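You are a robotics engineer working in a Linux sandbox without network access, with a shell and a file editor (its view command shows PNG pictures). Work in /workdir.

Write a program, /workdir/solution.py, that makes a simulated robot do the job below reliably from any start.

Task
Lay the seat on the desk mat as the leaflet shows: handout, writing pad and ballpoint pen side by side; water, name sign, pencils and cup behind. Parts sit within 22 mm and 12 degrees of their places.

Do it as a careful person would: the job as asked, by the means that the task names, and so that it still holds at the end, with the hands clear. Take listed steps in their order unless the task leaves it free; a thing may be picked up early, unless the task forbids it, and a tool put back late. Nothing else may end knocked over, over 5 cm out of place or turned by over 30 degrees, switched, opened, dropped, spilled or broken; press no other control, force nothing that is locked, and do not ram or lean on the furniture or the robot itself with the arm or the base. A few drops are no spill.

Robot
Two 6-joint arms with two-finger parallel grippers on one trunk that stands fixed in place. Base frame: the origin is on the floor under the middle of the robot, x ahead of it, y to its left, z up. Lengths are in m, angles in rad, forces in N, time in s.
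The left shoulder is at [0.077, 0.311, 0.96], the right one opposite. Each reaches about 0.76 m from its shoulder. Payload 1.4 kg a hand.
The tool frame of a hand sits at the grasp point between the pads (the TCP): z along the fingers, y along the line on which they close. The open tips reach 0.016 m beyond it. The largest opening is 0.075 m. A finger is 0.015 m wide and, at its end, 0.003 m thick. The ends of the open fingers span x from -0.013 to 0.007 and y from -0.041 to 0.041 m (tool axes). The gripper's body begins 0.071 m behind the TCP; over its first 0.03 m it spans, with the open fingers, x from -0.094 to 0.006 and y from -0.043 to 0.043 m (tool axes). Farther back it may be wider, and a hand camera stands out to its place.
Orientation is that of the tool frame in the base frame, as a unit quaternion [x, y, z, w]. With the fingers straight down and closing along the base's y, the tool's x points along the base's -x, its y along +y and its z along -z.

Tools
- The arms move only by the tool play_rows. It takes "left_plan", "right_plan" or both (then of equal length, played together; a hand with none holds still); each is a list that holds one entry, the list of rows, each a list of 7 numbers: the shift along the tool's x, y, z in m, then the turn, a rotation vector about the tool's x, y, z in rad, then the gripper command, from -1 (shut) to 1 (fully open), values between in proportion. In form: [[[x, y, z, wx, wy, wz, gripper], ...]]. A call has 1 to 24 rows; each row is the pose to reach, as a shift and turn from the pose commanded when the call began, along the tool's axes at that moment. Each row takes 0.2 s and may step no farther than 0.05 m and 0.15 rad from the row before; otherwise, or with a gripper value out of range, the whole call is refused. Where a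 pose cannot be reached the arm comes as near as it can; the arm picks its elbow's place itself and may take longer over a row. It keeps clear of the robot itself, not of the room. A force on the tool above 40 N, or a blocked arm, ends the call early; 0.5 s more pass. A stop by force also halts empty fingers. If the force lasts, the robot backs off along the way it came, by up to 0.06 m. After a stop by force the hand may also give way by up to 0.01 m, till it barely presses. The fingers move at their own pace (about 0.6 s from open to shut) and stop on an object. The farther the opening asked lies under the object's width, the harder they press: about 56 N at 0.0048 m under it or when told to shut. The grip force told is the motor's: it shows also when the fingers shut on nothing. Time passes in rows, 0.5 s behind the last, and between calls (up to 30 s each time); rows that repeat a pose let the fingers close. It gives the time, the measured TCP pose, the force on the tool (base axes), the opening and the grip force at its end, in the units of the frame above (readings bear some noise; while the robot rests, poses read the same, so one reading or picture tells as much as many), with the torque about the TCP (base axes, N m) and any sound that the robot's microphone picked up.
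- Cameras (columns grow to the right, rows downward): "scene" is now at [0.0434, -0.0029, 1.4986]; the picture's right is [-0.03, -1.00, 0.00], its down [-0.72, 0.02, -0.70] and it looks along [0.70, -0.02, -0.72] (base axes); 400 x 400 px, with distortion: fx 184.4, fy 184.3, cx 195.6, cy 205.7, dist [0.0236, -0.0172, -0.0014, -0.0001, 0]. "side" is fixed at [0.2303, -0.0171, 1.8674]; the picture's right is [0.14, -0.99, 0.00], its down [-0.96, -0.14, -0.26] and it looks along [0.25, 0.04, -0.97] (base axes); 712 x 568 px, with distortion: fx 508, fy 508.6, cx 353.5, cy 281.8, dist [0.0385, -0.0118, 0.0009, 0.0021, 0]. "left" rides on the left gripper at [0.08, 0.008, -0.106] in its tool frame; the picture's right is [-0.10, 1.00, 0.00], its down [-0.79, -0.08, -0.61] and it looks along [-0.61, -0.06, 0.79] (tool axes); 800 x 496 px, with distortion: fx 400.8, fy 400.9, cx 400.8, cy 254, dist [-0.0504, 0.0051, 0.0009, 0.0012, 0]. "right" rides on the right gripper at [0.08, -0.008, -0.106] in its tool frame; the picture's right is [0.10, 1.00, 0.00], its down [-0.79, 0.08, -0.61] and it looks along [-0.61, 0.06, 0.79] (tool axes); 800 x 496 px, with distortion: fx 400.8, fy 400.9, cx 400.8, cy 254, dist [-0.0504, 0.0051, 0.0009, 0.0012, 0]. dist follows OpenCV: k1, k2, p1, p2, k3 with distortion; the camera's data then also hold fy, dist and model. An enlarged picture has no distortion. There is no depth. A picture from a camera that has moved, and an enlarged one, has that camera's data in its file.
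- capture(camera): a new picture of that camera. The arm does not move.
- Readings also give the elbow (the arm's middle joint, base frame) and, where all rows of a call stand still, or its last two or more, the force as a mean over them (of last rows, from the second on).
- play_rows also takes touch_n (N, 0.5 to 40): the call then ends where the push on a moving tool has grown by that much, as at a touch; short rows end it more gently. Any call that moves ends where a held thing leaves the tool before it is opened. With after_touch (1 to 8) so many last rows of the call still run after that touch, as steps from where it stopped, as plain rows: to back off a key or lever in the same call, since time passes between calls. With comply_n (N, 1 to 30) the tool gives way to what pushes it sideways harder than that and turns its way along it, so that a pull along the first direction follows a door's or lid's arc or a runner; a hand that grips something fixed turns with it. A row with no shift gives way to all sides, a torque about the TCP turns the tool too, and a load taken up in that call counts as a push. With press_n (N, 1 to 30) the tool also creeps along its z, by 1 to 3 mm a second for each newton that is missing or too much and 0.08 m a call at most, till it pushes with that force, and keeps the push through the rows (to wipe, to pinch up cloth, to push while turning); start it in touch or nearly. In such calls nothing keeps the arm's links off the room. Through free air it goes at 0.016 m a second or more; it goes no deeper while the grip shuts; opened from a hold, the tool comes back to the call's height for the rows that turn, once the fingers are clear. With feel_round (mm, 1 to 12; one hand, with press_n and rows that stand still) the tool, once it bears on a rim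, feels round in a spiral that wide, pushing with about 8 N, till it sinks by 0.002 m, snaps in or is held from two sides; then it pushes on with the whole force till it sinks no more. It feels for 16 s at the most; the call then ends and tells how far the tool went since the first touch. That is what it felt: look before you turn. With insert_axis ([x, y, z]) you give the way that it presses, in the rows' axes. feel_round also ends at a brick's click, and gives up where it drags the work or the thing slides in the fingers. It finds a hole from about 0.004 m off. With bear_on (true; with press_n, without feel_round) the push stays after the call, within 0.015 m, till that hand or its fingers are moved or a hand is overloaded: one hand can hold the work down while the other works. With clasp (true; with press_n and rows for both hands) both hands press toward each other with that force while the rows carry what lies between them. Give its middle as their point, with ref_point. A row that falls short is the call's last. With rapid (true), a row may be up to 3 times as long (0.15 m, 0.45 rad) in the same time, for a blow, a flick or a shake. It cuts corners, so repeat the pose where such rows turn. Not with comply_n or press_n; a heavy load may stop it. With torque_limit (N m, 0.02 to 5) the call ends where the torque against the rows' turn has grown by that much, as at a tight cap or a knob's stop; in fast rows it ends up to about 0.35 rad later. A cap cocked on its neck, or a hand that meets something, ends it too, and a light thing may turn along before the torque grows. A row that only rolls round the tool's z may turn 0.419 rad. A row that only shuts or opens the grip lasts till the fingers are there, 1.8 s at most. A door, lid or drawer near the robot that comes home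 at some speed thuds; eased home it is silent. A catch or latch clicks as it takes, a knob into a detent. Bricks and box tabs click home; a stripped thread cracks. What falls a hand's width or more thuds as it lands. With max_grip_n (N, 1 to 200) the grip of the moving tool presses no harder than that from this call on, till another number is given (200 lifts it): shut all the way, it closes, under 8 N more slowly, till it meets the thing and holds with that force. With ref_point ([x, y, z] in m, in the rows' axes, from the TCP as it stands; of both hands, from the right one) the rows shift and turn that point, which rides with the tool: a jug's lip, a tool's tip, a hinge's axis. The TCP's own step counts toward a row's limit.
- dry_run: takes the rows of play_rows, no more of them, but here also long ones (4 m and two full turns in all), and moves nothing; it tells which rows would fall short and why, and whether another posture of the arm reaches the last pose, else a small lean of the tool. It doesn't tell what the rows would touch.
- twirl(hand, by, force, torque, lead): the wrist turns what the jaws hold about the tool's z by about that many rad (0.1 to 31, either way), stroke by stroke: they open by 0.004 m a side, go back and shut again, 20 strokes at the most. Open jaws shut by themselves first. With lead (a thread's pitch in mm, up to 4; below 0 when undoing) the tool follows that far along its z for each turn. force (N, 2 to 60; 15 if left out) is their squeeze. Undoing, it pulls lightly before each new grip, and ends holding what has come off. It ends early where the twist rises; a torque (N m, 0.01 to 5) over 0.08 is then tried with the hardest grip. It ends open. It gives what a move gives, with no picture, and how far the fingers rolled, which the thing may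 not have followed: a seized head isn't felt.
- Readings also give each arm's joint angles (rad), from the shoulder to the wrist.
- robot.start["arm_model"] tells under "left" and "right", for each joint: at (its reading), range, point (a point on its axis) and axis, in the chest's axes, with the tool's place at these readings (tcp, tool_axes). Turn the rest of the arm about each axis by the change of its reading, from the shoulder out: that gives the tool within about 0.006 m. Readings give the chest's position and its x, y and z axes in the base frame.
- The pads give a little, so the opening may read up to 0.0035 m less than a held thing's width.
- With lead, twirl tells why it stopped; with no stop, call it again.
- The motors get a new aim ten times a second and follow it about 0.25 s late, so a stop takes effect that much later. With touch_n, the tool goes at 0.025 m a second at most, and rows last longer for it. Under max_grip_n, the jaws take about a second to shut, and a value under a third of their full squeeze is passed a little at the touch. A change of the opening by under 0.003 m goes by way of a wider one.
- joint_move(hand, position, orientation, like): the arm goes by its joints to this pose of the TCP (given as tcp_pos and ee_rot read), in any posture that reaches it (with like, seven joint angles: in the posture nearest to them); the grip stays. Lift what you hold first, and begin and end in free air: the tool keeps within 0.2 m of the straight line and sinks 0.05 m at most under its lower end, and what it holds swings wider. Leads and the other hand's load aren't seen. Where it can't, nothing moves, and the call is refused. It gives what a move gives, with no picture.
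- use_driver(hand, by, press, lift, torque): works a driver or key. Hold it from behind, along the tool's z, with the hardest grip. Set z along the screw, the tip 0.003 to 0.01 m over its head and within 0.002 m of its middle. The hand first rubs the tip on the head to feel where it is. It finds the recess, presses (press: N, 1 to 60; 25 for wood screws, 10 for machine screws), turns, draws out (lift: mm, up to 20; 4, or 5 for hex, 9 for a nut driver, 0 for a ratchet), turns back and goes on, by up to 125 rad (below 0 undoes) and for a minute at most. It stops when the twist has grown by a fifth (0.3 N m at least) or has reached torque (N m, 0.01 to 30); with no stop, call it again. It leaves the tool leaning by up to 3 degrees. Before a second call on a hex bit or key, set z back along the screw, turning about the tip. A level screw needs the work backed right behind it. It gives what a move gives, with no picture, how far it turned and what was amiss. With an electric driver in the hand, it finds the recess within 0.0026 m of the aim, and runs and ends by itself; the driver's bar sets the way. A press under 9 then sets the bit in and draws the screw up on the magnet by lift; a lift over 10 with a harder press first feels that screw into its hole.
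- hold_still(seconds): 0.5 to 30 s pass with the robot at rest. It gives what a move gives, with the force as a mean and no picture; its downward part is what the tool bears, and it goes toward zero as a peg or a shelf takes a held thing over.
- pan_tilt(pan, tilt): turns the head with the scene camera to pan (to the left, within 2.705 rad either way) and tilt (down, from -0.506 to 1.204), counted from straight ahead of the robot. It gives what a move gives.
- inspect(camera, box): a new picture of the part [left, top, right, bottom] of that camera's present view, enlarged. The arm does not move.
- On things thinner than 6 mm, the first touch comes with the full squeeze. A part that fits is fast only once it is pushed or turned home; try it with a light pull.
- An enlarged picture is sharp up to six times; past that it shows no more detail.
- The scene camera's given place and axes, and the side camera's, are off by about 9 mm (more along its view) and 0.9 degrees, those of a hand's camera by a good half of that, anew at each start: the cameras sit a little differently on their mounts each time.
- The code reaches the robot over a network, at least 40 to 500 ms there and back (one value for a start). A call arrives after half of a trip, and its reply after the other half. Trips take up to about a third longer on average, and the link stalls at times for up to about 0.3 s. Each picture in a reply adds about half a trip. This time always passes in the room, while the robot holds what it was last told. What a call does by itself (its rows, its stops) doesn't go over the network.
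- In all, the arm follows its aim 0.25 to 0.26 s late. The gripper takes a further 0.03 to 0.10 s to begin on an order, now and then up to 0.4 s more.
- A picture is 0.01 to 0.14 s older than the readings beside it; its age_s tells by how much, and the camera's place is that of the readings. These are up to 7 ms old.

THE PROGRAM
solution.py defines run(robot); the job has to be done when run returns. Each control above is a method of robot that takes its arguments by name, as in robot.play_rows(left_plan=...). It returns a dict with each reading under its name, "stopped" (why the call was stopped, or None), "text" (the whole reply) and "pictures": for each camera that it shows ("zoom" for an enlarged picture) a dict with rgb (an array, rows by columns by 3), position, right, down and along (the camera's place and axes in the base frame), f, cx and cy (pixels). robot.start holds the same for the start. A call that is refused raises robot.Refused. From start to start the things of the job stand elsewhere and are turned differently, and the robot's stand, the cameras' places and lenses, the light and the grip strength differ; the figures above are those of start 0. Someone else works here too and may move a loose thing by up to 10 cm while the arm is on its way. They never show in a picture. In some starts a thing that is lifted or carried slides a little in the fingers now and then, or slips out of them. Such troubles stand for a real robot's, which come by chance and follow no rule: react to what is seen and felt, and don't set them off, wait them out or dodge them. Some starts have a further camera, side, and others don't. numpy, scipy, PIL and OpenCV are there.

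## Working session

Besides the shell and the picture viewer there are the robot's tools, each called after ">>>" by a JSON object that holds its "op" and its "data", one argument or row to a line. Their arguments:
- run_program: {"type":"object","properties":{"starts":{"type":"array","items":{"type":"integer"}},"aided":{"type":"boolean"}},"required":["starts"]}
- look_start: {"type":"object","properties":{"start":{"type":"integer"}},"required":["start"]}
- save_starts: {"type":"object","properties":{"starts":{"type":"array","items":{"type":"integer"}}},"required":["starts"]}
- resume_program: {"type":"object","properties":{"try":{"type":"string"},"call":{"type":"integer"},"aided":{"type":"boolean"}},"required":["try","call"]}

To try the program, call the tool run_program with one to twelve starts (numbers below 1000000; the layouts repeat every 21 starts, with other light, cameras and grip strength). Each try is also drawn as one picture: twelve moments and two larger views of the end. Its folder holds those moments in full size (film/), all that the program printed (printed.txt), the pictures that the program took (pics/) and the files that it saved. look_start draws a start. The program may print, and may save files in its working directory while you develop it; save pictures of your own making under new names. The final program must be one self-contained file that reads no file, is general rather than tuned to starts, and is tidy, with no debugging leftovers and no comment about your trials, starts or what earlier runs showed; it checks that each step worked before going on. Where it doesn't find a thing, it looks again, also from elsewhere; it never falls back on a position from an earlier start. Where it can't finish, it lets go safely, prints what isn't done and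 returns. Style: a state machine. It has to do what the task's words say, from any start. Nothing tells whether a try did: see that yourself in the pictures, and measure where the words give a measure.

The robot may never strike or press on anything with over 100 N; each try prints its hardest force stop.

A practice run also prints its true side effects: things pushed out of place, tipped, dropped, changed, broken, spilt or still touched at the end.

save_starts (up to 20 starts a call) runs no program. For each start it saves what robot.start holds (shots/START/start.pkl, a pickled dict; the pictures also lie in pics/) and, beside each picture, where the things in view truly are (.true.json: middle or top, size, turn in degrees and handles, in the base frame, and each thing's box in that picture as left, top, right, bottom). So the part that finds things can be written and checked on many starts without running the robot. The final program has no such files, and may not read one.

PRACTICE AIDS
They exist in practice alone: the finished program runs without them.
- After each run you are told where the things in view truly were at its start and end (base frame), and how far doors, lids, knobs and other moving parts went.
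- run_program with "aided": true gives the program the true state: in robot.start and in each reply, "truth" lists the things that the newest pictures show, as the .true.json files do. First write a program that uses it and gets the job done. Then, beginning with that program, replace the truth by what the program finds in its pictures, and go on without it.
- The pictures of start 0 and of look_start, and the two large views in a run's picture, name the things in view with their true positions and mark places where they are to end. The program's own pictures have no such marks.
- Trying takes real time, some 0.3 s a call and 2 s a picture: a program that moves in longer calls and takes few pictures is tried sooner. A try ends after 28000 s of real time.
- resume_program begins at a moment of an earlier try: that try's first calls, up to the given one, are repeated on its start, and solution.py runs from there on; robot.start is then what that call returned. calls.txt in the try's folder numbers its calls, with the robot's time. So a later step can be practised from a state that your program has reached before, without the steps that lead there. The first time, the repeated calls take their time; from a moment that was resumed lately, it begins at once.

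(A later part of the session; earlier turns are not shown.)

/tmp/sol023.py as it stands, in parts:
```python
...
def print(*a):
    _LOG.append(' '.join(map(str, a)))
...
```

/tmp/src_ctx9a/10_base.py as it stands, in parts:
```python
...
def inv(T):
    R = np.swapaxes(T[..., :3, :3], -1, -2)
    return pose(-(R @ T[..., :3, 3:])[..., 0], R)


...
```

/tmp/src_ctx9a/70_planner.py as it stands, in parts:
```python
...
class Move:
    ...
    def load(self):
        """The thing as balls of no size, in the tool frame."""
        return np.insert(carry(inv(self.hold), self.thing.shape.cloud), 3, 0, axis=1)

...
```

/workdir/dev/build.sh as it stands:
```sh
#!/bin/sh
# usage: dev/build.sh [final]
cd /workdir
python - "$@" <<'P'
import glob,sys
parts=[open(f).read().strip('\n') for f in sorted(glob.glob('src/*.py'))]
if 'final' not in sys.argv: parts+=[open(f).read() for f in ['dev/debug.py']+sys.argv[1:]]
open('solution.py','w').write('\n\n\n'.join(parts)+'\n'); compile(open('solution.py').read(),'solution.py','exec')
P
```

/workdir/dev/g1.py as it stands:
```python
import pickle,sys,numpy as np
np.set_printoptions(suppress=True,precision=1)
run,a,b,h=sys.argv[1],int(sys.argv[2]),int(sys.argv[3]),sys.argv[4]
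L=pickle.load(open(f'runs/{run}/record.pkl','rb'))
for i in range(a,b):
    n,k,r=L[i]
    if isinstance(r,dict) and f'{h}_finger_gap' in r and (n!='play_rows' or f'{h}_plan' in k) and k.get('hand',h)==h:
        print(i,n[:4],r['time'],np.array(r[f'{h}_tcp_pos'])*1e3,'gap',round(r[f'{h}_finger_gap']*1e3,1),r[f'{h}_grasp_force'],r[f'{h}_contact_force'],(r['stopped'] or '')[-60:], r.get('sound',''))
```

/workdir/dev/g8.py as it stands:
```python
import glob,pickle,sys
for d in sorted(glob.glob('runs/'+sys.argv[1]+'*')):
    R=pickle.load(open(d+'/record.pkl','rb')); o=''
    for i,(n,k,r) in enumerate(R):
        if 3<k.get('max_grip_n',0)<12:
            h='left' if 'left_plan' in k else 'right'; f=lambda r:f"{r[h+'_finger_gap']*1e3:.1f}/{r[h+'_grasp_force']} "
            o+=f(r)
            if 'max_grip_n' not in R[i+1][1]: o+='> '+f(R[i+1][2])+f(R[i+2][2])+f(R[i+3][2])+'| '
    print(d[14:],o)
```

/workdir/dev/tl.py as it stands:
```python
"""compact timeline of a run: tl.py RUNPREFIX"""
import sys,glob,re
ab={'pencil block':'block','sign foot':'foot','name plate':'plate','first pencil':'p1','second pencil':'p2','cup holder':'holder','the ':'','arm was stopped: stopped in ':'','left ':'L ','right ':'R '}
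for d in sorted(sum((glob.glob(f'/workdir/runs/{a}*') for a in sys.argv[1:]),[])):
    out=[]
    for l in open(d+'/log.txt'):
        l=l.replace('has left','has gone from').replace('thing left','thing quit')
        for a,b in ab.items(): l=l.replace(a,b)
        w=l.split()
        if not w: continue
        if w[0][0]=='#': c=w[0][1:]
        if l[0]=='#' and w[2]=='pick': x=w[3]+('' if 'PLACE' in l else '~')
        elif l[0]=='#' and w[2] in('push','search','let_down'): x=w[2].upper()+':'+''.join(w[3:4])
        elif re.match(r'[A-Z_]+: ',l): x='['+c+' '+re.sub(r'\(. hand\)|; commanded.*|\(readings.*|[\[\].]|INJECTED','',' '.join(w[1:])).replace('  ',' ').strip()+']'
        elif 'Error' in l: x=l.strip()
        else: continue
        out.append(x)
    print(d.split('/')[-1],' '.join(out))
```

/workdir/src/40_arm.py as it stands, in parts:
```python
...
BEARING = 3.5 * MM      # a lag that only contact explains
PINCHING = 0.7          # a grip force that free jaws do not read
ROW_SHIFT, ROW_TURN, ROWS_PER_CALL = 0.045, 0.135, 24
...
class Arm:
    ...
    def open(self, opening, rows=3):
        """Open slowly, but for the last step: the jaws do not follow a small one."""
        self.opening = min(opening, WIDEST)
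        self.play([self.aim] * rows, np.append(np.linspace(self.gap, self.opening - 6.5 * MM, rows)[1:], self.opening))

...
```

>>> {"op": "run_program", "data": {
  "starts": [191,192,193,194,195,196,197,198,199,200,201,202]
}}

```text
start 191: the program ran to its end; ended at 992 s after 658 calls; force stops 0; side effects: none; picture: runs/032_start191/film.png
truly, at the start (base frame, m): handout booklet middle [0.501, -0.286, 0.832], turned 90.0 degrees; blank writing pad middle [0.496, -0.331, 0.832], turned 93.0 degrees; ballpoint pen middle [0.636, 0.334, 0.77], turned 96.0 degrees; sign foot middle [0.52, 0.037, 0.764], turned 95.0 degrees; name plate middle [0.492, -0.376, 0.798], turned -6.0 degrees; sealed water bottle middle [0.703, -0.262, 0.818], turned -118.0 degrees; pencil block middle [0.384, -0.164, 0.769], turned 107.0 degrees; pencil middle [0.394, -0.425, 0.831], turned -96.0 degrees; pencil middle [0.429, -0.429, 0.831], turned -96.0 degrees; cup holder middle [0.618, 0.014, 0.771], turned 114.0 degrees; guest cup middle [0.416, 0.293, 0.793], turned 130.0 degrees; serving board middle [0.561, 0.285, 0.758], turned -84.0 degrees; paper sorter middle [0.493, -0.366, 0.771], turned -96.0 degrees
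truly, at the end (base frame, m): handout booklet middle [0.519, 0.089, 0.755], turned -90.0 degrees; blank writing pad middle [0.525, -0.084, 0.756], turned -96.0 degrees; ballpoint pen middle [0.515, -0.197, 0.76], turned 90.0 degrees; sign foot middle [0.677, 0.03, 0.764], turned 90.0 degrees; name plate middle [0.674, 0.04, 0.801], turned 90.0 degrees; sealed water bottle middle [0.674, 0.151, 0.82], turned -72.0 degrees; pencil block middle [0.67, -0.091, 0.77], turned 91.0 degrees; pencil middle [0.672, -0.102, 0.832], turned -29.0 degrees; pencil middle [0.67, -0.077, 0.832], turned -119.0 degrees; cup holder middle [0.665, -0.189, 0.771], turned -88.0 degrees; guest cup middle [0.665, -0.175, 0.795], turned 88.0 degrees
truly, parts that move: head chair seat turns from 0 (shut) to 90 (open) degrees: 0 at the start, 0 to 0 on the way, 0 at the end
3 setbacks; The seat is laid.

start 192: the program ran to its end; ended at 923 s after 591 calls; force stops 0; side effects: none; picture: runs/032_start192/film.png
truly, at the start (base frame, m): handout booklet middle [0.462, -0.238, 0.832], turned 98.0 degrees; blank writing pad middle [0.463, -0.283, 0.832], turned 100.0 degrees; ballpoint pen middle [0.582, 0.38, 0.77], turned 86.0 degrees; sign foot middle [0.486, 0.034, 0.764], turned -77.0 degrees; name plate middle [0.464, -0.328, 0.798], turned 1.0 degrees; sealed water bottle middle [0.663, -0.143, 0.82], turned -173.0 degrees; pencil block middle [0.346, -0.146, 0.77], turned -157.0 degrees; pencil middle [0.373, -0.39, 0.831], turned -89.0 degrees; pencil middle [0.409, -0.389, 0.831], turned -89.0 degrees; cup holder middle [0.671, 0.054, 0.771], turned -127.0 degrees; guest cup middle [0.389, 0.38, 0.793], turned -166.0 degrees; serving board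 middle [0.5, 0.345, 0.758], turned -94.0 degrees; paper sorter middle [0.464, -0.318, 0.771], turned -89.0 degrees
truly, at the end (base frame, m): handout booklet middle [0.467, 0.139, 0.755], turned -90.0 degrees; blank writing pad middle [0.468, -0.03, 0.756], turned -90.0 degrees; ballpoint pen middle [0.466, -0.146, 0.76], turned 90.0 degrees; sign foot middle [0.627, 0.083, 0.764], turned -90.0 degrees; name plate middle [0.627, 0.09, 0.801], turned 90.0 degrees; sealed water bottle middle [0.619, 0.202, 0.82], turned -159.0 degrees; pencil block middle [0.617, -0.043, 0.77], turned 91.0 degrees; pencil middle [0.616, -0.056, 0.832], turned -45.0 degrees; pencil middle [0.616, -0.028, 0.832], turned 29.0 degrees; cup holder middle [0.624, -0.133, 0.771], turned -95.0 degrees; guest cup middle [0.626, -0.122, 0.795], turned -125.0 degrees
truly, parts that move: head chair seat turns from 0 (shut) to 90 (open) degrees: 0 at the start, 0 to 0 on the way, 0 at the end
0 setbacks; The seat is laid.

start 193: the program ran to its end; ended at 863 s after 544 calls; force stops 0; side effects: none; picture: runs/032_start193/film.png
truly, at the start (base frame, m): handout booklet middle [0.34, -0.328, 0.832], turned 87.0 degrees; blank writing pad middle [0.337, -0.375, 0.832], turned 96.0 degrees; ballpoint pen middle [0.491, 0.269, 0.77], turned 91.0 degrees; sign foot middle [0.457, 0.325, 0.761], turned -11.0 degrees; name plate middle [0.335, -0.42, 0.798], turned -3.0 degrees; sealed water bottle middle [0.506, -0.324, 0.818], turned -15.0 degrees; pencil block middle [0.341, -0.579, 0.767], turned 25.0 degrees; pencil middle [0.24, -0.475, 0.831], turned -93.0 degrees; pencil middle [0.276, -0.477, 0.831], turned -93.0 degrees; cup holder middle [0.55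, -0.009, 0.771], turned 97.0 degrees; guest cup middle [0.328, 0.233, 0.793], turned 171.0 degrees; paper sorter middle [0.336, -0.41, 0.771], turned -93.0 degrees; serving board middle [0.412, 0.227, 0.758], turned -89.0 degrees; desk mat middle [0.405, -0.075, 0.751], turned -90.0 degrees; chart handout middle [0.635, -0.436, 0.75], its own corners [[0.481, -0.339, 0.75], [0.492, -0.549, 0.75], [0.789, -0.533, 0.75], [0.778, -0.323, 0.75]], 100% lying open; chart handout middle [0.638, -0.443, 0.751], its own corners [[0.492, -0.334, 0.751], [0.487, -0.544, 0.751], [0.784, -0.552, 0.751], [0.789, -0.342, 0.751]], 100% lying open
truly, at the end (base frame, m): handout booklet middle [0.366, 0.038, 0.755], turned -90.0 degrees; blank writing pad middle [0.366, -0.136, 0.756], turned -90.0 degrees; ballpoint pen middle [0.366, -0.248, 0.76], turned 90.0 degrees; sign foot middle [0.527, -0.018, 0.764], turned -90.0 degrees; name plate middle [0.526, -0.014, 0.801], turned 90.0 degrees; sealed water bottle middle [0.522, 0.096, 0.82], turned 30.0 degrees; pencil block middle [0.523, -0.144, 0.77], turned -88.0 degrees; pencil middle [0.524, -0.158, 0.832], turned -90.0 degrees; pencil middle [0.522, -0.131, 0.832], turned -119.0 degrees; cup holder middle [0.523, -0.237, 0.771], turned -90.0 degrees; guest cup middle [0.522, -0.223, 0.795], turned -173.0 degrees; paper sorter middle [0.336, -0.409, 0.771], turned -93.0 degrees
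truly, parts that move: head chair seat turns from 0 (shut) to 90 (open) degrees: 0 at the start, 0 to 0 on the way, 0 at the end
1 setbacks; The seat is laid.

start 194: the program ran to its end; ended at 993 s after 624 calls; force stops 0; side effects: none; picture: runs/032_start194/film.png
truly, at the start (base frame, m): handout booklet middle [0.434, -0.262, 0.832], turned 99.0 degrees; blank writing pad middle [0.436, -0.307, 0.832], turned 101.0 degrees; ballpoint pen middle [0.59, 0.388, 0.77], turned 91.0 degrees; sign foot middle [0.478, -0.001, 0.764], turned -74.0 degrees; name plate middle [0.437, -0.352, 0.798], turned 2.0 degrees; sealed water bottle middle [0.58, -0.331, 0.818], turned 103.0 degrees; pencil block middle [0.528, -0.158, 0.77], turned 82.0 degrees; pencil middle [0.348, -0.415, 0.831], turned -88.0 degrees; pencil middle [0.384, -0.414, 0.831], turned -88.0 degrees; cup holder middle [0.642, 0.201, 0.771], turned -28.0 degrees; guest cup middle [0.42, 0.332, 0.793], turned -146.0 degrees; paper sorter middle [0.437, -0.342, 0.771], turned -88.0 degrees; serving board middle [0.511, 0.347, 0.758], turned -89.0 degrees
truly, at the end (base frame, m): handout booklet middle [0.467, 0.138, 0.755], turned -90.0 degrees; blank writing pad middle [0.468, -0.035, 0.756], turned -90.0 degrees; ballpoint pen middle [0.468, -0.148, 0.76], turned 90.0 degrees; sign foot middle [0.625, 0.078, 0.764], turned -90.0 degrees; name plate middle [0.623, 0.086, 0.801], turned 90.0 degrees; sealed water bottle middle [0.62, 0.195, 0.82], turned 104.0 degrees; pencil block middle [0.618, -0.048, 0.77], turned 94.0 degrees; pencil middle [0.62, -0.061, 0.832], turned 5.0 degrees; pencil middle [0.617, -0.034, 0.832], turned -114.0 degrees; cup holder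 middle [0.626, -0.137, 0.771], turned -89.0 degrees; guest cup middle [0.625, -0.122, 0.795], turned -175.0 degrees; paper sorter middle [0.437, -0.342, 0.771], turned -88.0 degrees
truly, parts that move: head chair seat turns from 0 (shut) to 90 (open) degrees: 0 at the start, 0 to 0 on the way, 0 at the end
0 setbacks; The seat is laid.

start 195: the program ran to its end; ended at 1280 s after 801 calls; force stops 0; side effects: none; picture: runs/032_start195/film.png
truly, at the start (base frame, m): handout booklet middle [0.441, -0.262, 0.832], turned 103.0 degrees; blank writing pad middle [0.446, -0.307, 0.832], turned 105.0 degrees; ballpoint pen middle [0.566, 0.367, 0.77], turned 90.0 degrees; sign foot middle [0.424, 0.035, 0.764], turned 99.0 degrees; name plate middle [0.451, -0.352, 0.798], turned 6.0 degrees; sealed water bottle middle [0.416, -0.164, 0.82], turned 92.0 degrees; pencil block middle [0.598, -0.089, 0.77], turned -37.0 degrees; pencil middle [0.366, -0.422, 0.831], turned -84.0 degrees; pencil middle [0.402, -0.418, 0.831], turned -84.0 degrees; cup holder middle [0.532, 0.046, 0.771], turned 30.0 degrees; guest cup middle [0.384, 0.328, 0.793], turned -105.0 degrees; desk mat middle [0.505, 0.025, 0.751], turned -90.0 degrees; paper sorter middle [0.45, -0.342, 0.771], turned -84.0 degrees; serving board middle [0.486, 0.326, 0.758], turned -90.0 degrees
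truly, at the end (base frame, m): handout booklet middle [0.467, 0.139, 0.755], turned -90.0 degrees; blank writing pad middle [0.469, -0.036, 0.756], turned -90.0 degrees; ballpoint pen middle [0.457, -0.15, 0.76], turned 90.0 degrees; sign foot middle [0.626, 0.082, 0.764], turned 90.0 degrees; name plate middle [0.626, 0.083, 0.801], turned 90.0 degrees; sealed water bottle middle [0.622, 0.195, 0.82], turned 123.0 degrees; pencil block middle [0.628, -0.045, 0.77], turned -93.0 degrees; pencil middle [0.63, -0.031, 0.832], turned 15.0 degrees; pencil middle [0.63, -0.057, 0.832], turned 5.0 degrees; cup holder middle [0.615, -0.138, 0.771], turned -89.0 degrees; guest cup middle [0.614, -0.125, 0.795], turned -143.0 degrees
truly, parts that move: head chair seat turns from 0 (shut) to 90 (open) degrees: 0 at the start, 0 to 0 on the way, 0 at the end
1 setbacks; The seat is laid.

start 196: the program ran to its end; ended at 867 s after 579 calls; force stops 0; side effects: none; picture: runs/032_start196/film.png
truly, at the start (base frame, m): handout booklet middle [0.387, -0.186, 0.832], turned 99.0 degrees; blank writing pad middle [0.386, -0.231, 0.832], turned 98.0 degrees; ballpoint pen middle [0.534, 0.421, 0.77], turned 90.0 degrees; sign foot middle [0.57, 0.327, 0.766], turned 81.0 degrees; name plate middle [0.385, -0.276, 0.798], turned -1.0 degrees; sealed water bottle middle [0.548, -0.461, 0.776], turned -151.0 degrees; pencil block middle [0.652, -0.146, 0.767], turned 158.0 degrees; pencil middle [0.292, -0.335, 0.831], turned -91.0 degrees; pencil middle [0.328, -0.335, 0.831], turned -91.0 degrees; cup holder middle [0.487, 0.15, 0.771], turned 126.0 degrees; guest cup middle [0.313, 0.398, 0.793], turned -86.0 degrees; serving board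 middle [0.455, 0.38, 0.758], turned -90.0 degrees; paper sorter middle [0.385, -0.266, 0.771], turned -91.0 degrees
truly, at the end (base frame, m): handout booklet middle [0.418, 0.192, 0.755], turned -90.0 degrees; blank writing pad middle [0.418, 0.014, 0.756], turned -90.0 degrees; ballpoint pen middle [0.415, -0.097, 0.76], turned 90.0 degrees; sign foot middle [0.574, 0.129, 0.764], turned -90.0 degrees; name plate middle [0.576, 0.13, 0.801], turned 90.0 degrees; sealed water bottle middle [0.572, 0.25, 0.82], turned 132.0 degrees; pencil block middle [0.576, 0.002, 0.77], turned -91.0 degrees; pencil middle [0.577, -0.011, 0.832], turned -46.0 degrees; pencil middle [0.576, 0.017, 0.832], turned -45.0 degrees; cup holder middle [0.573, -0.086, 0.771], turned -88.0 degrees; guest cup middle [0.571, -0.074, 0.795], turned -38.0 degrees; serving board middle [0.455, 0.38, 0.758], turned -90.0 degrees; paper sorter middle [0.385, -0.266, 0.771], turned -91.0 degrees
truly, parts that move: head chair seat turns from 0 (shut) to 90 (open) degrees: 0 at the start, 0 to 0 on the way, 0 at the end
0 setbacks; The seat is laid.

start 197: the program ran to its end; ended at 1134 s after 692 calls; force stops 0; side effects: none; picture: runs/032_start197/film.png
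truly, at the start (base frame, m): handout booklet middle [0.397, -0.132, 0.832], turned 151.0 degrees; blank writing pad middle [0.398, -0.177, 0.832], turned 105.0 degrees; ballpoint pen middle [0.522, 0.484, 0.77], turned 90.0 degrees; sign foot middle [0.536, 0.122, 0.764], turned 55.0 degrees; name plate middle [0.4, -0.222, 0.798], turned 2.0 degrees; sealed water bottle middle [0.37, -0.489, 0.817], turned 64.0 degrees; pencil block middle [0.383, -0.339, 0.771], turned 86.0 degrees; pencil middle [0.31, -0.285, 0.831], turned -88.0 degrees; pencil middle [0.346, -0.284, 0.831], turned -88.0 degrees; cup holder middle [0.428, 0.256, 0.771], turned 20.0 degrees; guest cup middle [0.308, 0.462, 0.793], turned -43.0 degrees; desk mat middle [0.455, 0.125, 0.751], turned -90.0 degrees; serving board middle [0.442, 0.443, 0.758], turned -90.0 degrees; paper sorter middle [0.4, -0.212, 0.771], turned -88.0 degrees; gel pen middle [0.607, -0.643, 0.755], turned 92.0 degrees
truly, at the end (base frame, m): handout booklet middle [0.418, 0.238, 0.755], turned -90.0 degrees; blank writing pad middle [0.417, 0.063, 0.756], turned -91.0 degrees; ballpoint pen middle [0.419, -0.041, 0.759], turned 90.0 degrees; sign foot middle [0.575, 0.178, 0.764], turned -90.0 degrees; name plate middle [0.576, 0.178, 0.801], turned 90.0 degrees; sealed water bottle middle [0.57, 0.3, 0.82], turned 155.0 degrees; pencil block middle [0.577, 0.049, 0.77], turned -90.0 degrees; pencil middle [0.577, 0.063, 0.832], turned -42.0 degrees; pencil middle [0.576, 0.035, 0.832], turned -27.0 degrees; cup holder middle [0.575, -0.036, 0.771], turned -90.0 degrees; guest cup middle [0.577, -0.024, 0.795], turned -117.0 degrees; serving board middle [0.442, 0.443, 0.758], turned -90.0 degrees
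truly, parts that move: head chair seat turns from 0 (shut) to 90 (open) degrees: 0 at the start, 0 to 0 on the way, 0 at the end
1 setbacks; The seat is laid.

start 198: the program ran to its end; ended at 937 s after 589 calls; force stops 0; side effects: none; picture: runs/032_start198/film.png
truly, at the start (base frame, m): handout booklet middle [0.494, -0.332, 0.832], turned 91.0 degrees; blank writing pad middle [0.489, -0.376, 0.832], turned 93.0 degrees; ballpoint pen middle [0.654, 0.281, 0.77], turned 88.0 degrees; sign foot middle [0.726, 0.173, 0.766], turned 61.0 degrees; name plate middle [0.485, -0.421, 0.798], turned -6.0 degrees; sealed water bottle middle [0.619, -0.245, 0.82], turned -107.0 degrees; pencil block middle [0.449, -0.244, 0.77], turned 18.0 degrees; pencil middle [0.387, -0.472, 0.831], turned -96.0 degrees; pencil middle [0.423, -0.475, 0.831], turned -96.0 degrees; cup holder middle [0.541, 0.044, 0.771], turned -45.0 degrees; guest cup middle [0.449, 0.247, 0.793], turned -92.0 degrees; paper sorter middle [0.486, -0.411, 0.771], turned -96.0 degrees; serving board middle [0.574, 0.243, 0.758], turned -92.0 degrees
truly, at the end (base frame, m): handout booklet middle [0.515, 0.037, 0.755], turned -90.0 degrees; blank writing pad middle [0.515, -0.132, 0.756], turned -91.0 degrees; ballpoint pen middle [0.509, -0.249, 0.76], turned 90.0 degrees; sign foot middle [0.672, -0.021, 0.764], turned -89.0 degrees; name plate middle [0.673, -0.014, 0.801], turned 91.0 degrees; sealed water bottle middle [0.666, 0.093, 0.82], turned -77.0 degrees; pencil block middle [0.672, -0.148, 0.77], turned -90.0 degrees; pencil middle [0.671, -0.134, 0.832], turned -16.0 degrees; pencil middle [0.674, -0.158, 0.832], turned -60.0 degrees; cup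 holder middle [0.664, -0.245, 0.771], turned -90.0 degrees; guest cup middle [0.663, -0.23, 0.795], turned -153.0 degrees; paper sorter middle [0.485, -0.41, 0.771], turned -96.0 degrees
truly, parts that move: head chair seat turns from 0 (shut) to 90 (open) degrees: 0 at the start, 0 to 0 on the way, 0 at the end
0 setbacks; The seat is laid.

start 199: the program ran to its end; ended at 805 s after 537 calls; force stops 0; side effects: none; picture: runs/032_start199/film.png
truly, at the start (base frame, m): handout booklet middle [0.483, -0.181, 0.832], turned 96.0 degrees; blank writing pad middle [0.482, -0.226, 0.832], turned 98.0 degrees; ballpoint pen middle [0.623, 0.439, 0.77], turned 91.0 degrees; sign foot middle [0.721, 0.152, 0.764], turned 94.0 degrees; name plate middle [0.482, -0.271, 0.798], turned -1.0 degrees; sealed water bottle middle [0.742, -0.042, 0.818], turned 55.0 degrees; pencil block middle [0.433, -0.462, 0.767], turned 66.0 degrees; pencil middle [0.389, -0.33, 0.831], turned -91.0 degrees; pencil middle [0.425, -0.33, 0.831], turned -91.0 degrees; cup holder middle [0.404, 0.273, 0.771], turned 83.0 degrees; guest cup middle [0.419, 0.393, 0.793], turned -89.0 degrees; serving board middle [0.544, 0.396, 0.758], turned -89.0 degrees; paper sorter middle [0.482, -0.261, 0.771], turned -91.0 degrees
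truly, at the end (base frame, m): handout booklet middle [0.516, 0.187, 0.755], turned -91.0 degrees; blank writing pad middle [0.517, 0.015, 0.756], turned -90.0 degrees; ballpoint pen middle [0.517, -0.1, 0.76], turned 90.0 degrees; sign foot middle [0.677, 0.132, 0.764], turned 90.0 degrees; name plate middle [0.677, 0.133, 0.801], turned 90.0 degrees; sealed water bottle middle [0.677, 0.253, 0.82], turned 100.0 degrees; pencil block middle [0.674, 0.007, 0.77], turned 90.0 degrees; pencil middle [0.674, -0.006, 0.832], turned -119.0 degrees; pencil middle [0.674, 0.022, 0.832], turned -43.0 degrees; cup holder middle [0.669, -0.085, 0.771], turned -89.0 degrees; guest cup middle [0.67, -0.071, 0.795], turned -162.0 degrees
truly, parts that move: head chair seat turns from 0 (shut) to 90 (open) degrees: 0 at the start, 0 to 0 on the way, 0 at the end
0 setbacks; The seat is laid.

start 200: the program ran to its end; ended at 876 s after 570 calls; force stops 0; side effects: none; picture: runs/032_start200/film.png
truly, at the start (base frame, m): handout booklet middle [0.448, -0.185, 0.832], turned 96.0 degrees; blank writing pad middle [0.448, -0.23, 0.832], turned 99.0 degrees; ballpoint pen middle [0.584, 0.421, 0.77], turned 90.0 degrees; sign foot middle [0.553, 0.336, 0.766], turned -105.0 degrees; name plate middle [0.448, -0.275, 0.798], turned 0.0 degrees; sealed water bottle middle [0.541, -0.46, 0.817], turned -68.0 degrees; pencil block middle [0.632, -0.122, 0.77], turned 44.0 degrees; pencil middle [0.356, -0.335, 0.831], turned -90.0 degrees; pencil middle [0.392, -0.335, 0.831], turned -90.0 degrees; cup holder middle [0.539, 0.091, 0.771], turned 148.0 degrees; guest cup middle [0.456, 0.403, 0.793], turned 66.0 degrees; desk mat middle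 [0.505, 0.075, 0.751], turned -90.0 degrees; paper sorter middle [0.448, -0.265, 0.771], turned -90.0 degrees; serving board middle [0.505, 0.38, 0.758], turned -90.0 degrees
truly, at the end (base frame, m): handout booklet middle [0.467, 0.184, 0.755], turned -90.0 degrees; blank writing pad middle [0.468, 0.013, 0.756], turned -90.0 degrees; ballpoint pen middle [0.462, -0.098, 0.76], turned 90.0 degrees; sign foot middle [0.628, 0.131, 0.764], turned 90.0 degrees; name plate middle [0.626, 0.129, 0.801], turned 90.0 degrees; sealed water bottle middle [0.623, 0.251, 0.82], turned 7.0 degrees; pencil block middle [0.619, -0.002, 0.77], turned 90.0 degrees; pencil middle [0.619, 0.012, 0.832], turned -1.0 degrees; pencil middle [0.62, -0.016, 0.832], turned 29.0 degrees; cup holder middle [0.626, -0.088, 0.771], turned -91.0 degrees; guest cup middle [0.627, -0.076, 0.795], turned 94.0 degrees
truly, parts that move: head chair seat turns from 0 (shut) to 90 (open) degrees: 0 at the start, 0 to 0 on the way, 0 at the end
0 setbacks; The seat is laid.

start 201: the program ran to its end; ended at 907 s after 573 calls; force stops 0; side effects: none; picture: runs/032_start201/film.png
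truly, at the start (base frame, m): handout booklet middle [0.398, -0.185, 0.832], turned 96.0 degrees; blank writing pad middle [0.398, -0.23, 0.832], turned 99.0 degrees; ballpoint pen middle [0.534, 0.421, 0.77], turned 90.0 degrees; sign foot middle [0.582, 0.274, 0.765], turned 103.0 degrees; name plate middle [0.398, -0.275, 0.798], turned 0.0 degrees; sealed water bottle middle [0.328, -0.43, 0.817], turned 58.0 degrees; pencil block middle [0.387, -0.15, 0.769], turned -1.0 degrees; pencil middle [0.306, -0.335, 0.831], turned -90.0 degrees; pencil middle [0.342, -0.335, 0.831], turned -90.0 degrees; cup holder middle [0.296, 0.246, 0.771], turned 161.0 degrees; guest cup middle [0.4, 0.394, 0.793], turned 139.0 degrees; paper sorter middle [0.398, -0.265, 0.771], turned -90.0 degrees; desk mat middle [0.455, 0.075, 0.751], turned -90.0 degrees; serving board middle [0.455, 0.38, 0.758], turned -90.0 degrees; chart handout middle [0.685, -0.286, 0.75], its own corners [[0.531, -0.189, 0.75], [0.542, -0.399, 0.75], [0.839, -0.383, 0.75], [0.828, -0.173, 0.75]], 100% lying open; chart handout middle [0.688, -0.293, 0.751], its own corners [[0.542, -0.184, 0.751], [0.537, -0.394, 0.751], [0.834, -0.402, 0.751], [0.839, -0.192, 0.751]], 100% lying open
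truly, at the end (base frame, m): handout booklet middle [0.417, 0.188, 0.755], turned -90.0 degrees; blank writing pad middle [0.418, 0.013, 0.756], turned -90.0 degrees; ballpoint pen middle [0.414, -0.095, 0.76], turned 90.0 degrees; sign foot middle [0.576, 0.129, 0.764], turned 89.0 degrees; name plate middle [0.574, 0.13, 0.801], turned 89.0 degrees; sealed water bottle middle [0.572, 0.251, 0.82], turned 88.0 degrees; pencil block middle [0.571, -0.003, 0.77], turned 90.0 degrees; pencil middle [0.571, -0.017, 0.832], turned -30.0 degrees; pencil middle [0.571, 0.01, 0.832], turned -45.0 degrees; cup holder middle [0.571, -0.084, 0.771], turned -90.0 degrees; guest cup middle [0.572, -0.071, 0.795], turned -175.0 degrees; serving board middle [0.455, 0.38, 0.758], turned -90.0 degrees
truly, parts that move: head chair seat turns from 0 (shut) to 90 (open) degrees: 0 at the start, 0 to 0 on the way, 0 at the end
0 setbacks; The seat is laid.

start 202: the program ran to its end; ended at 849 s after 546 calls; force stops 0; side effects: none; picture: runs/032_start202/film.png
truly, at the start (base frame, m): handout booklet middle [0.398, -0.285, 0.832], turned 96.0 degrees; blank writing pad middle [0.398, -0.33, 0.832], turned 99.0 degrees; ballpoint pen middle [0.535, 0.348, 0.77], turned 98.0 degrees; sign foot middle [0.43, 0.071, 0.764], turned -106.0 degrees; name plate middle [0.398, -0.375, 0.798], turned 0.0 degrees; sealed water bottle middle [0.495, -0.507, 0.817], turned 180.0 degrees; pencil block middle [0.571, -0.23, 0.77], turned 48.0 degrees; pencil middle [0.306, -0.435, 0.831], turned -90.0 degrees; pencil middle [0.342, -0.435, 0.831], turned -90.0 degrees; cup holder middle [0.599, 0.092, 0.771], turned -65.0 degrees; guest cup middle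 [0.339, 0.278, 0.793], turned -82.0 degrees; serving board middle [0.463, 0.296, 0.758], turned -82.0 degrees; paper sorter middle [0.398, -0.365, 0.771], turned -90.0 degrees
truly, at the end (base frame, m): handout booklet middle [0.418, 0.087, 0.755], turned -91.0 degrees; blank writing pad middle [0.418, -0.085, 0.756], turned -91.0 degrees; ballpoint pen middle [0.411, -0.197, 0.76], turned 89.0 degrees; sign foot middle [0.571, 0.033, 0.764], turned -92.0 degrees; name plate middle [0.57, 0.032, 0.801], turned 88.0 degrees; sealed water bottle middle [0.569, 0.141, 0.82], turned -89.0 degrees; pencil block middle [0.571, -0.098, 0.77], turned 89.0 degrees; pencil middle [0.57, -0.111, 0.832], turned -107.0 degrees; pencil middle [0.571, -0.084, 0.832], turned -30.0 degrees; cup holder middle [0.575, -0.186, 0.771], turned -90.0 degrees; guest cup middle [0.574, -0.171, 0.795], turned -126.0 degrees; paper sorter middle [0.398, -0.366, 0.771], turned -90.0 degrees
truly, parts that move: head chair seat turns from 0 (shut) to 90 (open) degrees: 0 at the start, 0 to 0 on the way, 0 at the end
1 setbacks; The seat is laid.
```

```bash
cd /workdir; for s in 191 193 194 195 197 202; do python dev/tl.py 032_start$s | fold -w 220; done; python dev/g8.py 032; cat /tmp/rp.log | tail -5; pgrep -af dev/rp
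```

```text
032_start191 foot~ holder~ handout pad [179 R row 15 : held thing quit tool] block~ PUSH:pad PUSH:pad pen~ [267 L row 5 : held thing quit tool] pen~ pen foot plate~ plate PUSH:foot bottle block [464 R row 10 : held thing
 quit tool] block p1 p2 holder cup
032_start193 handout pad pen~ pen holder~ foot plate bottle block p1 p2 holder cup [483 R row 14 : held thing quit tool] cup
032_start194 SEARCH:bottle foot~ handout pad pen~ block~ pen foot plate PUSH:foot holder~ bottle block p1 p2 holder cup
032_start195 foot~ block~ holder~ handout bottle~ pad cup~ pen foot plate~ plate PUSH:foot bottle block p1 p2 [648 p2 does not go into block] holder cup
032_start197 foot~ holder~ handout pad pen foot plate~ plate bottle~ bottle block~ block p1 p2 [521 p2 does not go into block] holder~ holder cup
032_start202 foot~ handout pad pen holder~ foot plate bottle block [319 R row 8 : held thing quit tool] block p1 p2 holder cup
191 62.1/2.7 60.0/3.5 60.0/4.1 > 60.0/3.7 60.0/3.4 60.0/3.6 | 
192 62.0/2.3 62.7/0.1 62.1/1.9 > 62.2/2.0 62.2/2.5 62.2/2.0 | 
193 61.4/2.7 62.2/0.0 60.0/3.4 60.0/3.3 > 60.0/3.7 62.5/0.1 59.2/0.1 | 59.7/3.4 59.7/3.5 > 59.7/3.6 59.7/3.0 59.7/3.7 | 
194 59.8/3.4 59.6/2.9 > 60.1/2.9 59.9/2.8 59.9/3.2 | 
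195 61.1/9.2 59.5/1.8 59.5/1.4 > 59.5/2.2 59.5/1.8 59.5/1.9 | 61.4/2.0 59.7/2.0 59.7/2.1 > 59.7/1.6 59.7/1.8 59.7/2.0 | 
196 63.5/9.9 60.2/2.9 60.2/2.9 > 60.2/3.4 60.2/3.7 60.2/3.1 | 
197 62.8/3.2 59.5/4.4 59.8/2.7 > 59.8/3.6 59.8/2.8 59.8/3.4 | 
198 60.3/3.7 59.8/3.5 > 59.7/3.0 59.7/2.7 59.7/3.4 | 
199 63.6/3.9 59.8/2.7 59.8/3.1 > 59.8/3.5 59.8/3.3 59.8/3.6 | 
200 61.3/2.8 62.2/0.1 59.9/3.4 59.9/3.4 > 59.9/3.3 59.9/3.7 59.9/3.4 | 
201 58.8/6.8 60.7/6.3 60.0/2.9 > 60.0/3.8 60.0/3.6 60.0/3.2 | 
202 61.3/2.3 62.2/0.0 59.7/2.8 59.7/3.2 > 59.7/3.0 59.7/3.8 59.7/3.4 | 
026_start183 716 of 716 same
025_start218 295 of 295 same
025_start225 483 of 483 same
```

```bash
cd /workdir && python - <<'E'
import glob,pickle
for d in sorted(glob.glob('runs/0[123]*')):
    try: R=pickle.load(open(d+'/record.pkl','rb'))
    except Exception: continue
    if d[5:8] in('017','021','025'): continue
    last=None
    for i,(n,k,r) in enumerate(R):
        if not isinstance(r,dict) or 'left_finger_gap' not in r: continue
        if n=='play_rows':
            h='left' if 'left_plan' in k else 'right'; cmd=(k[h+'_plan'][0][-1][6]+1)*37.5
            if 'left the tool' in (r['stopped'] or '') and ('max_grip_n' not in k or d[5:8]=='032'):
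                nx=next(x[2] for x in R[i+1:] if isinstance(x[2],dict) and 'left_finger_gap' in x[2])
                print(d[5:].replace('start',''),i,'SHUT' if 'max_grip_n' in k else '',r['stopped'][11:17],'/',len(k[h+'_plan'][0]),'cmd%.1f'%cmd,*['%.1f/%.1f'%(x[h+'_finger_gap']*1e3,x[h+'_grasp_force']) for x in(last,r,nx)],r.get('sound','') or '')
        last=r
E
python dev/g1.py 032_start193 478 486 right | cut -c1-150; python dev/g1.py 032_start192 540 575 right | grep -E "gap 6" | head -6| cut -c1-150
```

```text
014_44 163  row 8  / 8 cmd0.0 3.7/30.6 0.0/38.5 0.0/38.2 
014_52 135  row 17 / 17 cmd0.0 3.7/30.6 0.4/39.4 0.4/39.6 
015_64 367  row 6  / 6 cmd57.0 61.5/2.2 60.5/18.1 57.7/4.3 
015_69 332  row 5  / 5 cmd0.0 29.5/28.7 0.3/44.2 0.3/44.1 
015_69 1119  row 12 / 12 cmd57.0 60.5/3.0 60.5/0.0 58.2/3.2 
015_69 1214  row 2  / 4 cmd57.0 57.5/18.2 58.9/0.0 57.0/0.1 
015_71 165  row 15 / 19 cmd0.0 3.6/30.9 0.0/39.4 0.0/39.5 
016_100 107  row 10 / 10 cmd0.0 35.7/26.2 0.0/0.0 0.0/1.8 
016_100 325  row 5  / 5 cmd0.0 29.2/30.9 0.0/40.3 0.0/40.5 
018_128 407  row 14 / 15 cmd0.0 55.4/23.7 25.8/0.0 0.0/13.9 
018_128 432  row 8  / 9 cmd0.0 54.8/24.6 24.7/0.0 0.3/5.5 
019_132 105  row 9  / 15 cmd0.0 35.6/23.1 11.6/0.1 0.0/41.1 
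019_136 129  row 8  / 8 cmd0.0 3.6/31.7 0.1/39.3 0.1/39.8 
019_137 129  row 13 / 18 cmd0.0 3.4/35.4 0.1/44.7 0.1/44.6 
019_139 212  row 13 / 13 cmd0.0 66.0/12.4 48.8/0.2 28.3/0.0 
019_139 215  row 1  / 7 cmd0.0 9.2/0.1 0.0/39.6 0.0/39.4 
020_150 523  row 16 / 16 cmd57.0 61.6/2.2 56.7/6.4 57.0/0.1 
023_171 529  row 5  / 5 cmd58.0 60.4/2.5 57.5/0.1 57.5/0.0 
023_171 554  row 8  / 16 cmd58.0 61.2/1.9 57.7/0.1 57.7/0.0 
026_183 187  row 8  / 20 cmd0.0 3.6/31.0 0.0/38.8 0.0/38.4 
026_183 341  row 14 / 15 cmd0.0 5.7/29.8 0.7/0.0 0.7/0.2 
026_184 102  row 2  / 10 cmd0.0 31.1/0.0 5.6/0.1 0.2/13.5 
026_185 130  row 8  / 8 cmd0.0 3.9/33.3 0.0/41.7 0.0/41.7 
032_191 179  row 15 / 15 cmd0.0 5.4/32.2 0.0/16.2 0.0/16.8 
032_191 271  row 5  / 5 cmd0.0 11.0/18.8 0.0/38.6 0.0/38.3 
032_191 464  row 10 / 18 cmd0.0 55.5/24.1 27.0/0.0 0.2/0.1 
032_192 556 SHUT row 2  / 2 cmd59.5 62.0/2.3 62.7/0.1 62.1/1.9 
032_193 479 SHUT row 2  / 2 cmd59.5 61.4/2.7 62.2/0.0 60.0/3.4 
032_193 483  row 14 / 22 cmd59.5 60.0/3.7 62.5/0.1 59.2/0.1 
032_193 506 SHUT row 1  / 2 cmd59.5 59.7/3.4 59.7/3.5 59.7/3.6 
032_195 274 SHUT row 1  / 2 cmd59.5 61.1/9.2 59.5/1.8 59.5/1.4 
032_195 760 SHUT row 2  / 2 cmd59.5 61.4/2.0 59.7/2.0 59.7/2.1 
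032_197 653 SHUT row 2  / 2 cmd59.5 62.8/3.2 59.5/4.4 59.8/2.7 
032_198 559 SHUT row 2  / 2 cmd59.5 60.3/3.7 59.8/3.5 59.7/3.0 
032_200 537 SHUT row 1  / 2 cmd59.5 61.3/2.8 62.2/0.1 59.9/3.4 
032_201 532 SHUT row 1  / 2 cmd59.5 58.8/6.8 60.7/6.3 60.0/2.9 
032_202 319  row 8  / 10 cmd0.0 29.5/25.1 0.1/39.4 0.1/39.3 
032_202 513 SHUT row 2  / 2 cmd59.5 61.3/2.3 62.2/0.0 59.7/2.8 
478 play 769.7 [319.3 242.3 843.4] gap 61.4 2.7 [0.5, 2.3, 1.3]  
479 play 770.8 [318.9 242.9 844.3] gap 62.2 0.0 [2.5, 6.4, -0.5] ng left the tool; the commanded pose is now the measured one 
480 play 771.8 [318.8 243.  843.8] gap 60.0 3.4 [0.4, 2.3, 1.8]  
481 play 772.8 [318.8 243.  843.8] gap 60.0 3.3 [1.3, 2.0, 1.3]  
482 play 774.4 [319.5 240.8 870.5] gap 60.0 3.7 [-0.8, -0.3, -1.8]  
483 play 778.4 [453.8 -54.  882. ] gap 62.5 0.1 [-5.0, -3.1, -0.9] ng left the tool; the commanded pose is now the measured one 
484 hold 779.5 [453.5 -52.5 881.5] gap 59.2 0.1 [-1.6, -3.0, 0.2]  
485 hold 780.6 [453.6 -52.5 881.5] gap 59.2 0.1 [-2.4, -1.1, -0.9]  
```

```bash
cd /workdir && cat > solution.py <<'E'
import numpy as np
from scipy.spatial.transform import Rotation as Ro
G, F = 59.5, 4.5
def run(robot):
    Q = Ro.from_quat(robot.start["left_ee_rot"]).inv()
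    out = []
    def go(rows, g, **k):
        r = robot.play_rows(left_plan=[[[*Q.apply(x[:3]), *Q.apply(x[3:]), 2*g/75-1] for x in rows]], **k)
        return r, "%.1f/%.1f%s" % (r["left_finger_gap"]*1e3, r["left_grasp_force"], "!" if r["stopped"] else "")
    still = np.zeros((2, 6))
    up = np.outer(np.linspace(0.2, 1, 5), [0, 0, 0.02, 0, 0, 0])
    t = np.linspace(0, 2*np.pi, 21)[1:]
    swing = np.outer((1-np.cos(t))/2, [0.03, -0.17, 0.02, 0, 0, -0.5])
    for rep in range(8):
        line, gap = [], 0.075
        for k in range(6):
            r, s = go(still, G, max_grip_n=F); line.append(s)
            if abs(r["left_finger_gap"]-gap) < 0.001 and r["left_grasp_force"] > 0.7: break
            gap = r["left_finger_gap"]
        line.append(">")
        for rows in [up]+[swing]*8+[-up]:
            r, s = go(rows, G); line.append(s)
            if r["stopped"]: print(*line, r["stopped"]); return
        go(still, 75)
        print(*line)
E
```

```text
(no output)
```

>>> {"op": "resume_program", "data": {
  "try": "026_start187",
  "call": 207
}}

```text
start 187: the program ran to its end; ended at 691 s after 112 calls; force stops 0; side effects: none; picture: runs/033_start187/film.png
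truly, at the start (base frame, m): handout booklet middle [0.398, -0.285, 0.832], turned 96.0 degrees; blank writing pad middle [0.398, -0.33, 0.832], turned 99.0 degrees; ballpoint pen middle [0.522, 0.351, 0.77], turned 98.0 degrees; sign foot middle [0.371, 0.086, 0.764], turned -19.0 degrees; name plate middle [0.398, -0.375, 0.798], turned 0.0 degrees; sealed water bottle middle [0.47, -0.517, 0.817], turned -163.0 degrees; pencil block middle [0.613, -0.214, 0.77], turned 156.0 degrees; pencil middle [0.306, -0.435, 0.831], turned -90.0 degrees; pencil middle [0.342, -0.435, 0.831], turned -90.0 degrees; cup holder middle [0.514, 0.18, 0.771], turned 97.0 degrees; guest cup middle [0.364, 0.301, 0.793], turned -17.0 degrees; paper sorter middle [0.398, -0.365, 0.771], turned -90.0 degrees; desk mat middle [0.455, -0.025, 0.751], turned -90.0 degrees; serving board middle [0.449, 0.299, 0.758], turned -82.0 degrees
truly, at the end (base frame, m): handout booklet middle [0.417, 0.088, 0.755], turned -90.0 degrees; blank writing pad middle [0.417, -0.083, 0.756], turned -90.0 degrees; ballpoint pen middle [0.522, 0.351, 0.77], turned 98.0 degrees; sign foot middle [0.474, 0.27, 0.766], turned 15.0 degrees; name plate middle [0.398, -0.375, 0.798], turned 0.0 degrees; sealed water bottle middle [0.47, -0.517, 0.817], turned -163.0 degrees; pencil block middle [0.613, -0.214, 0.77], turned 156.0 degrees; pencil middle [0.306, -0.435, 0.831], turned -90.0 degrees; pencil middle [0.342, -0.435, 0.831], turned -90.0 degrees; cup holder middle [0.366, -0.593, 0.768], turned 13.0 degrees; guest cup middle [0.362, 0.297, 0.793], turned -25.0 degrees; serving board middle [0.449, 0.299, 0.758], turned -82.0 degrees; desk mat middle [0.455, -0.025, 0.751], turned -90.0 degrees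; paper sorter middle [0.398, -0.365, 0.771], turned -90.0 degrees
60.6/3.0 59.4/1.7! 59.4/2.0 > 59.4/1.9 59.4/1.7 59.4/2.1 59.4/1.8 59.4/2.2 59.4/1.4 59.4/1.3 59.4/1.4 59.4/1.7 59.4/2.2
58.5/6.4 57.5/3.0! 59.6/2.3 59.7/1.7 > 59.7/1.9 59.7/1.5 59.7/1.7 59.6/1.3 59.6/1.8 59.6/0.9 59.6/1.9 59.6/1.8 59.6/1.6 59.6/2.2
57.1/2.6! 59.2/1.5 59.4/1.8 > 59.4/1.3 59.4/2.6 59.4/1.6 59.4/1.3 59.4/1.5 59.4/2.0 59.4/2.0 59.4/2.0 59.4/1.9 59.4/2.0
59.6/1.7! 59.6/1.7 > 59.6/1.5 59.6/1.7 59.6/2.0 59.6/1.5 59.6/1.5 59.6/1.0 59.6/1.6 59.6/1.7 59.6/1.8 59.6/2.0
62.2/0.3! 59.6/1.9 59.6/1.8 > 59.8/1.6 59.8/1.7 59.8/1.6 59.8/1.3 59.8/1.7 59.8/1.3 59.8/0.9 59.8/1.1 59.8/1.3 59.8/1.7
62.2/0.0! 59.4/1.6 59.4/1.8 > 59.4/1.4 59.4/1.5 59.4/1.8 59.4/1.1 59.4/1.4 59.4/1.6 59.4/1.6 59.4/1.8 59.4/1.6 59.4/1.6
62.6/0.0! 59.5/1.3 59.5/1.9 > 59.5/1.8 59.5/1.3 59.5/2.0 59.5/2.3 59.5/1.5 59.5/1.6 59.5/1.8 59.5/1.2 59.5/1.6 59.5/1.6
62.1/0.0! 59.4/1.8 59.6/1.8 > 59.6/2.0 59.6/1.7 59.6/1.2 59.6/1.6 59.6/1.4 59.6/1.7 59.6/1.6 59.6/1.6 59.6/2.0 59.6/1.8
```

```bash
cd /workdir && sed -i 's/^PINCHING = 0.7/PINCHING = 0.5/' src/40_arm.py && sh dev/build.sh; for r in 032_start195 032_start197 026_start190; do echo == $r; n=$(grep -n "does not go" runs/$r/log.txt | cut -d: -f1); a=$(head -$n runs/$r/log.txt | grep -n "pick .* pencil" | tail -1 | cut -d: -f1); b=$(tail -n +$n runs/$r/log.txt | grep -n "choose" | head -1 | cut -d: -f1); sed -n "$a,$((n+b-1))p" runs/$r/log.txt | grep -v -E "sight|fit_freely" | sed 's/^ *//;s/fit_held PENCIL/fh/;s/lag enter/L/' | tr '\n' ';' | fold -w 220; echo; done
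```

```text
== 032_start195
#557 t878 pick second pencil right h-69t60>h-14t60 PLACE [-139. -447.    8.]>[118. -59.   9.];#565 t901 carry gap 5.8;#566 t906 insert ;#576 fh 98/72/63 -2 2 0 0 0 0;L 2.7 -0.6 3.5;L 5.9 -0.2 9.6;L 2.5 -2.7 0.8;L 6.1 -0.
6 9.4;L 3.4 -0.7 3.6;L 5.6 -0.6 8.9;lag insert 3.1 -1.3 0.4;#594 fh 93/74/66 0 -1 0 0 0 0;L 3.2 -0.2 2.4;L 6.0 -0.5 8.6;L 3.3 -1.2 4.3;L 5.6 -2.1 8.8;L 2.2 -0.8 0.9;L 5.7 -0.8 9.3;lag insert 3.6 -1.4 1.8;#612 fh 97/74/66
 0 -1 0 0 0 -1;L 2.7 -0.3 4.3;L 6.2 -1.0 9.5;L 2.3 -2.5 0.5;L 4.7 -1.6 8.8;L 2.6 0.1 3.5;L 5.5 0.2 9.5;lag insert 3.1 -1.1 1.8;#630 fh 97/80/59 2 1 -2 0 0 0;L 1.9 -0.4 3.9;L 5.0 0.5 8.1;L 3.7 -1.6 4.0;L 4.3 -0.6 7.5;L 2.
0 -0.0 1.2;L 6.1 -1.6 8.6;lag insert 3.1 -1.8 1.8;#648 fh 97/81/56 0 0 -1 0 0 0;L 2.1 0.1 4.4;L 5.6 -0.4 9.6;L 2.4 -2.5 1.1;L 5.0 -0.5 9.5;L 3.9 -0.1 3.7;L 4.8 0.2 9.7;lag insert 2.7 -1.3 1.2;INSERT: the second pencil do
es not go into the pencil block;#658 t1056 recover ;#677 t1070 redirect ;#677 t1070 carry gap 6.3;#678 t1092 insert ;#688 fh 97/73/71 -2 1 5 0 0 0;lag insert -0.2 0.3 1.2;#697 fh 96/74/74 0 1 0 0 0 0;L -0.4 0.3 0.9;L -0.
5 -0.2 1.0;L -0.4 0.1 -0.7;#708 stands_in_berth PENCIL 95/55/52 0 0 0 0 0 0;#725 t1154 choose  off [ 2.  0. -0.] True;
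== 032_start197
#455 t752 pick second pencil left h-73t54>h-60t55 PLACE [-145. -410.    8.]>[122. -59.   9.];#464 t779 carry gap 6.3;#465 t784 insert ;#475 fh 100/86/59 -4 0 -4 0 0 -1;lag insert -0.3 -0.5 2.5;#484 fh 92/81/59 0 1 -2 0 0
 0;L -1.2 0.5 1.8;L 7.1 -2.0 11.7;L 0.3 -0.3 0.7;L 6.3 -2.5 11.2;L 0.0 -0.9 0.8;L 8.2 -3.1 12.2;lag insert -0.7 -1.1 -0.7;#502 fh 94/83/58 -2 -5 -7 0 -1 1;lag insert -0.4 0.5 -0.9;#511 fh 78/72/58 1 0 1 0 0 0;L 1.1 -1.4 
5.3;lag insert 1.1 -1.4 5.3;#521 fh 99/74/59 2 0 1 0 0 0;L -0.5 -1.0 2.4;L 9.1 -2.0 12.6;L 1.2 -1.4 3.6;L 9.0 -2.9 12.1;L 3.1 -2.3 4.5;L 8.9 -2.0 13.1;lag insert 2.0 -1.5 2.2;INSERT: the second pencil does not go into th
e pencil block;#531 t889 recover ;#548 t903 redirect ;#548 t903 carry gap 6.3;#549 t918 insert ;#559 fh 100/83/59 0 5 10 -1 0 1;lag insert 0.4 0.7 0.2;#568 fh 98/81/60 1 1 0 0 0 0;L 0.2 1.1 0.7;L -0.4 0.7 0.4;L -0.1 0.8 
0.1;#579 stands_in_berth PENCIL 100/77/40 0 0 0 0 0 0;#593 t971 choose  off [ 1. -0. -0.] True;
== 026_start190
#420 t658 pick first pencil right h36t55>h30t55 PLACE [-146. -430.    8.]>[112. -60.   9.];#428 t680 carry gap 6.3;#429 t688 insert ;#439 fh 95/89/55 0 1 -4 0 2 0;lag insert -2.7 3.1 -0.5;#448 fh 95/86/55 2 0 0 0 0 0;L -
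2.4 2.1 1.1;L 2.0 4.5 7.9;L -1.8 2.9 -0.8;L 1.2 4.5 7.0;L -2.4 2.7 0.7;L 1.9 4.6 6.6;lag insert -2.3 3.0 -2.0;#466 fh 95/86/56 1 0 -1 0 -1 0;L -2.1 3.3 1.3;L 1.1 5.0 6.6;L -3.0 3.9 0.3;L 1.5 5.2 7.1;L -3.4 3.1 -2.1;L 0.4
 5.0 6.5;lag insert -2.3 3.5 -1.0;#484 fh 92/86/56 1 1 0 0 0 0;L -3.2 3.1 0.9;L 0.0 5.2 6.1;L -2.2 2.7 -0.4;L 1.3 4.3 6.0;L -2.8 2.7 0.4;L 0.7 4.6 7.7;lag insert -2.6 2.9 -1.8;#502 fh 96/87/56 0 -2 0 0 0 0;L -3.6 4.1 0.4
;L 0.7 5.2 6.9;L -3.3 2.8 0.0;L 0.1 4.6 6.5;L -3.2 3.3 -0.7;L 1.0 4.3 7.3;lag insert -2.1 2.5 -1.3;INSERT: the first pencil does not go into the pencil block;#512 t819 recover ;#530 t830 redirect ;#530 t830 carry gap 6.3
;#531 t839 insert ;#542 fh 100/88/55 -3 1 1 0 0 1;L 0.1 -0.2 -0.0;L -0.2 -0.4 0.6;L -0.7 0.4 -0.0;#553 stands_in_berth PENCIL 97/61/35 0 0 0 0 0 0;#570 t889 choose  off [-0.  3. -0.] True;
```

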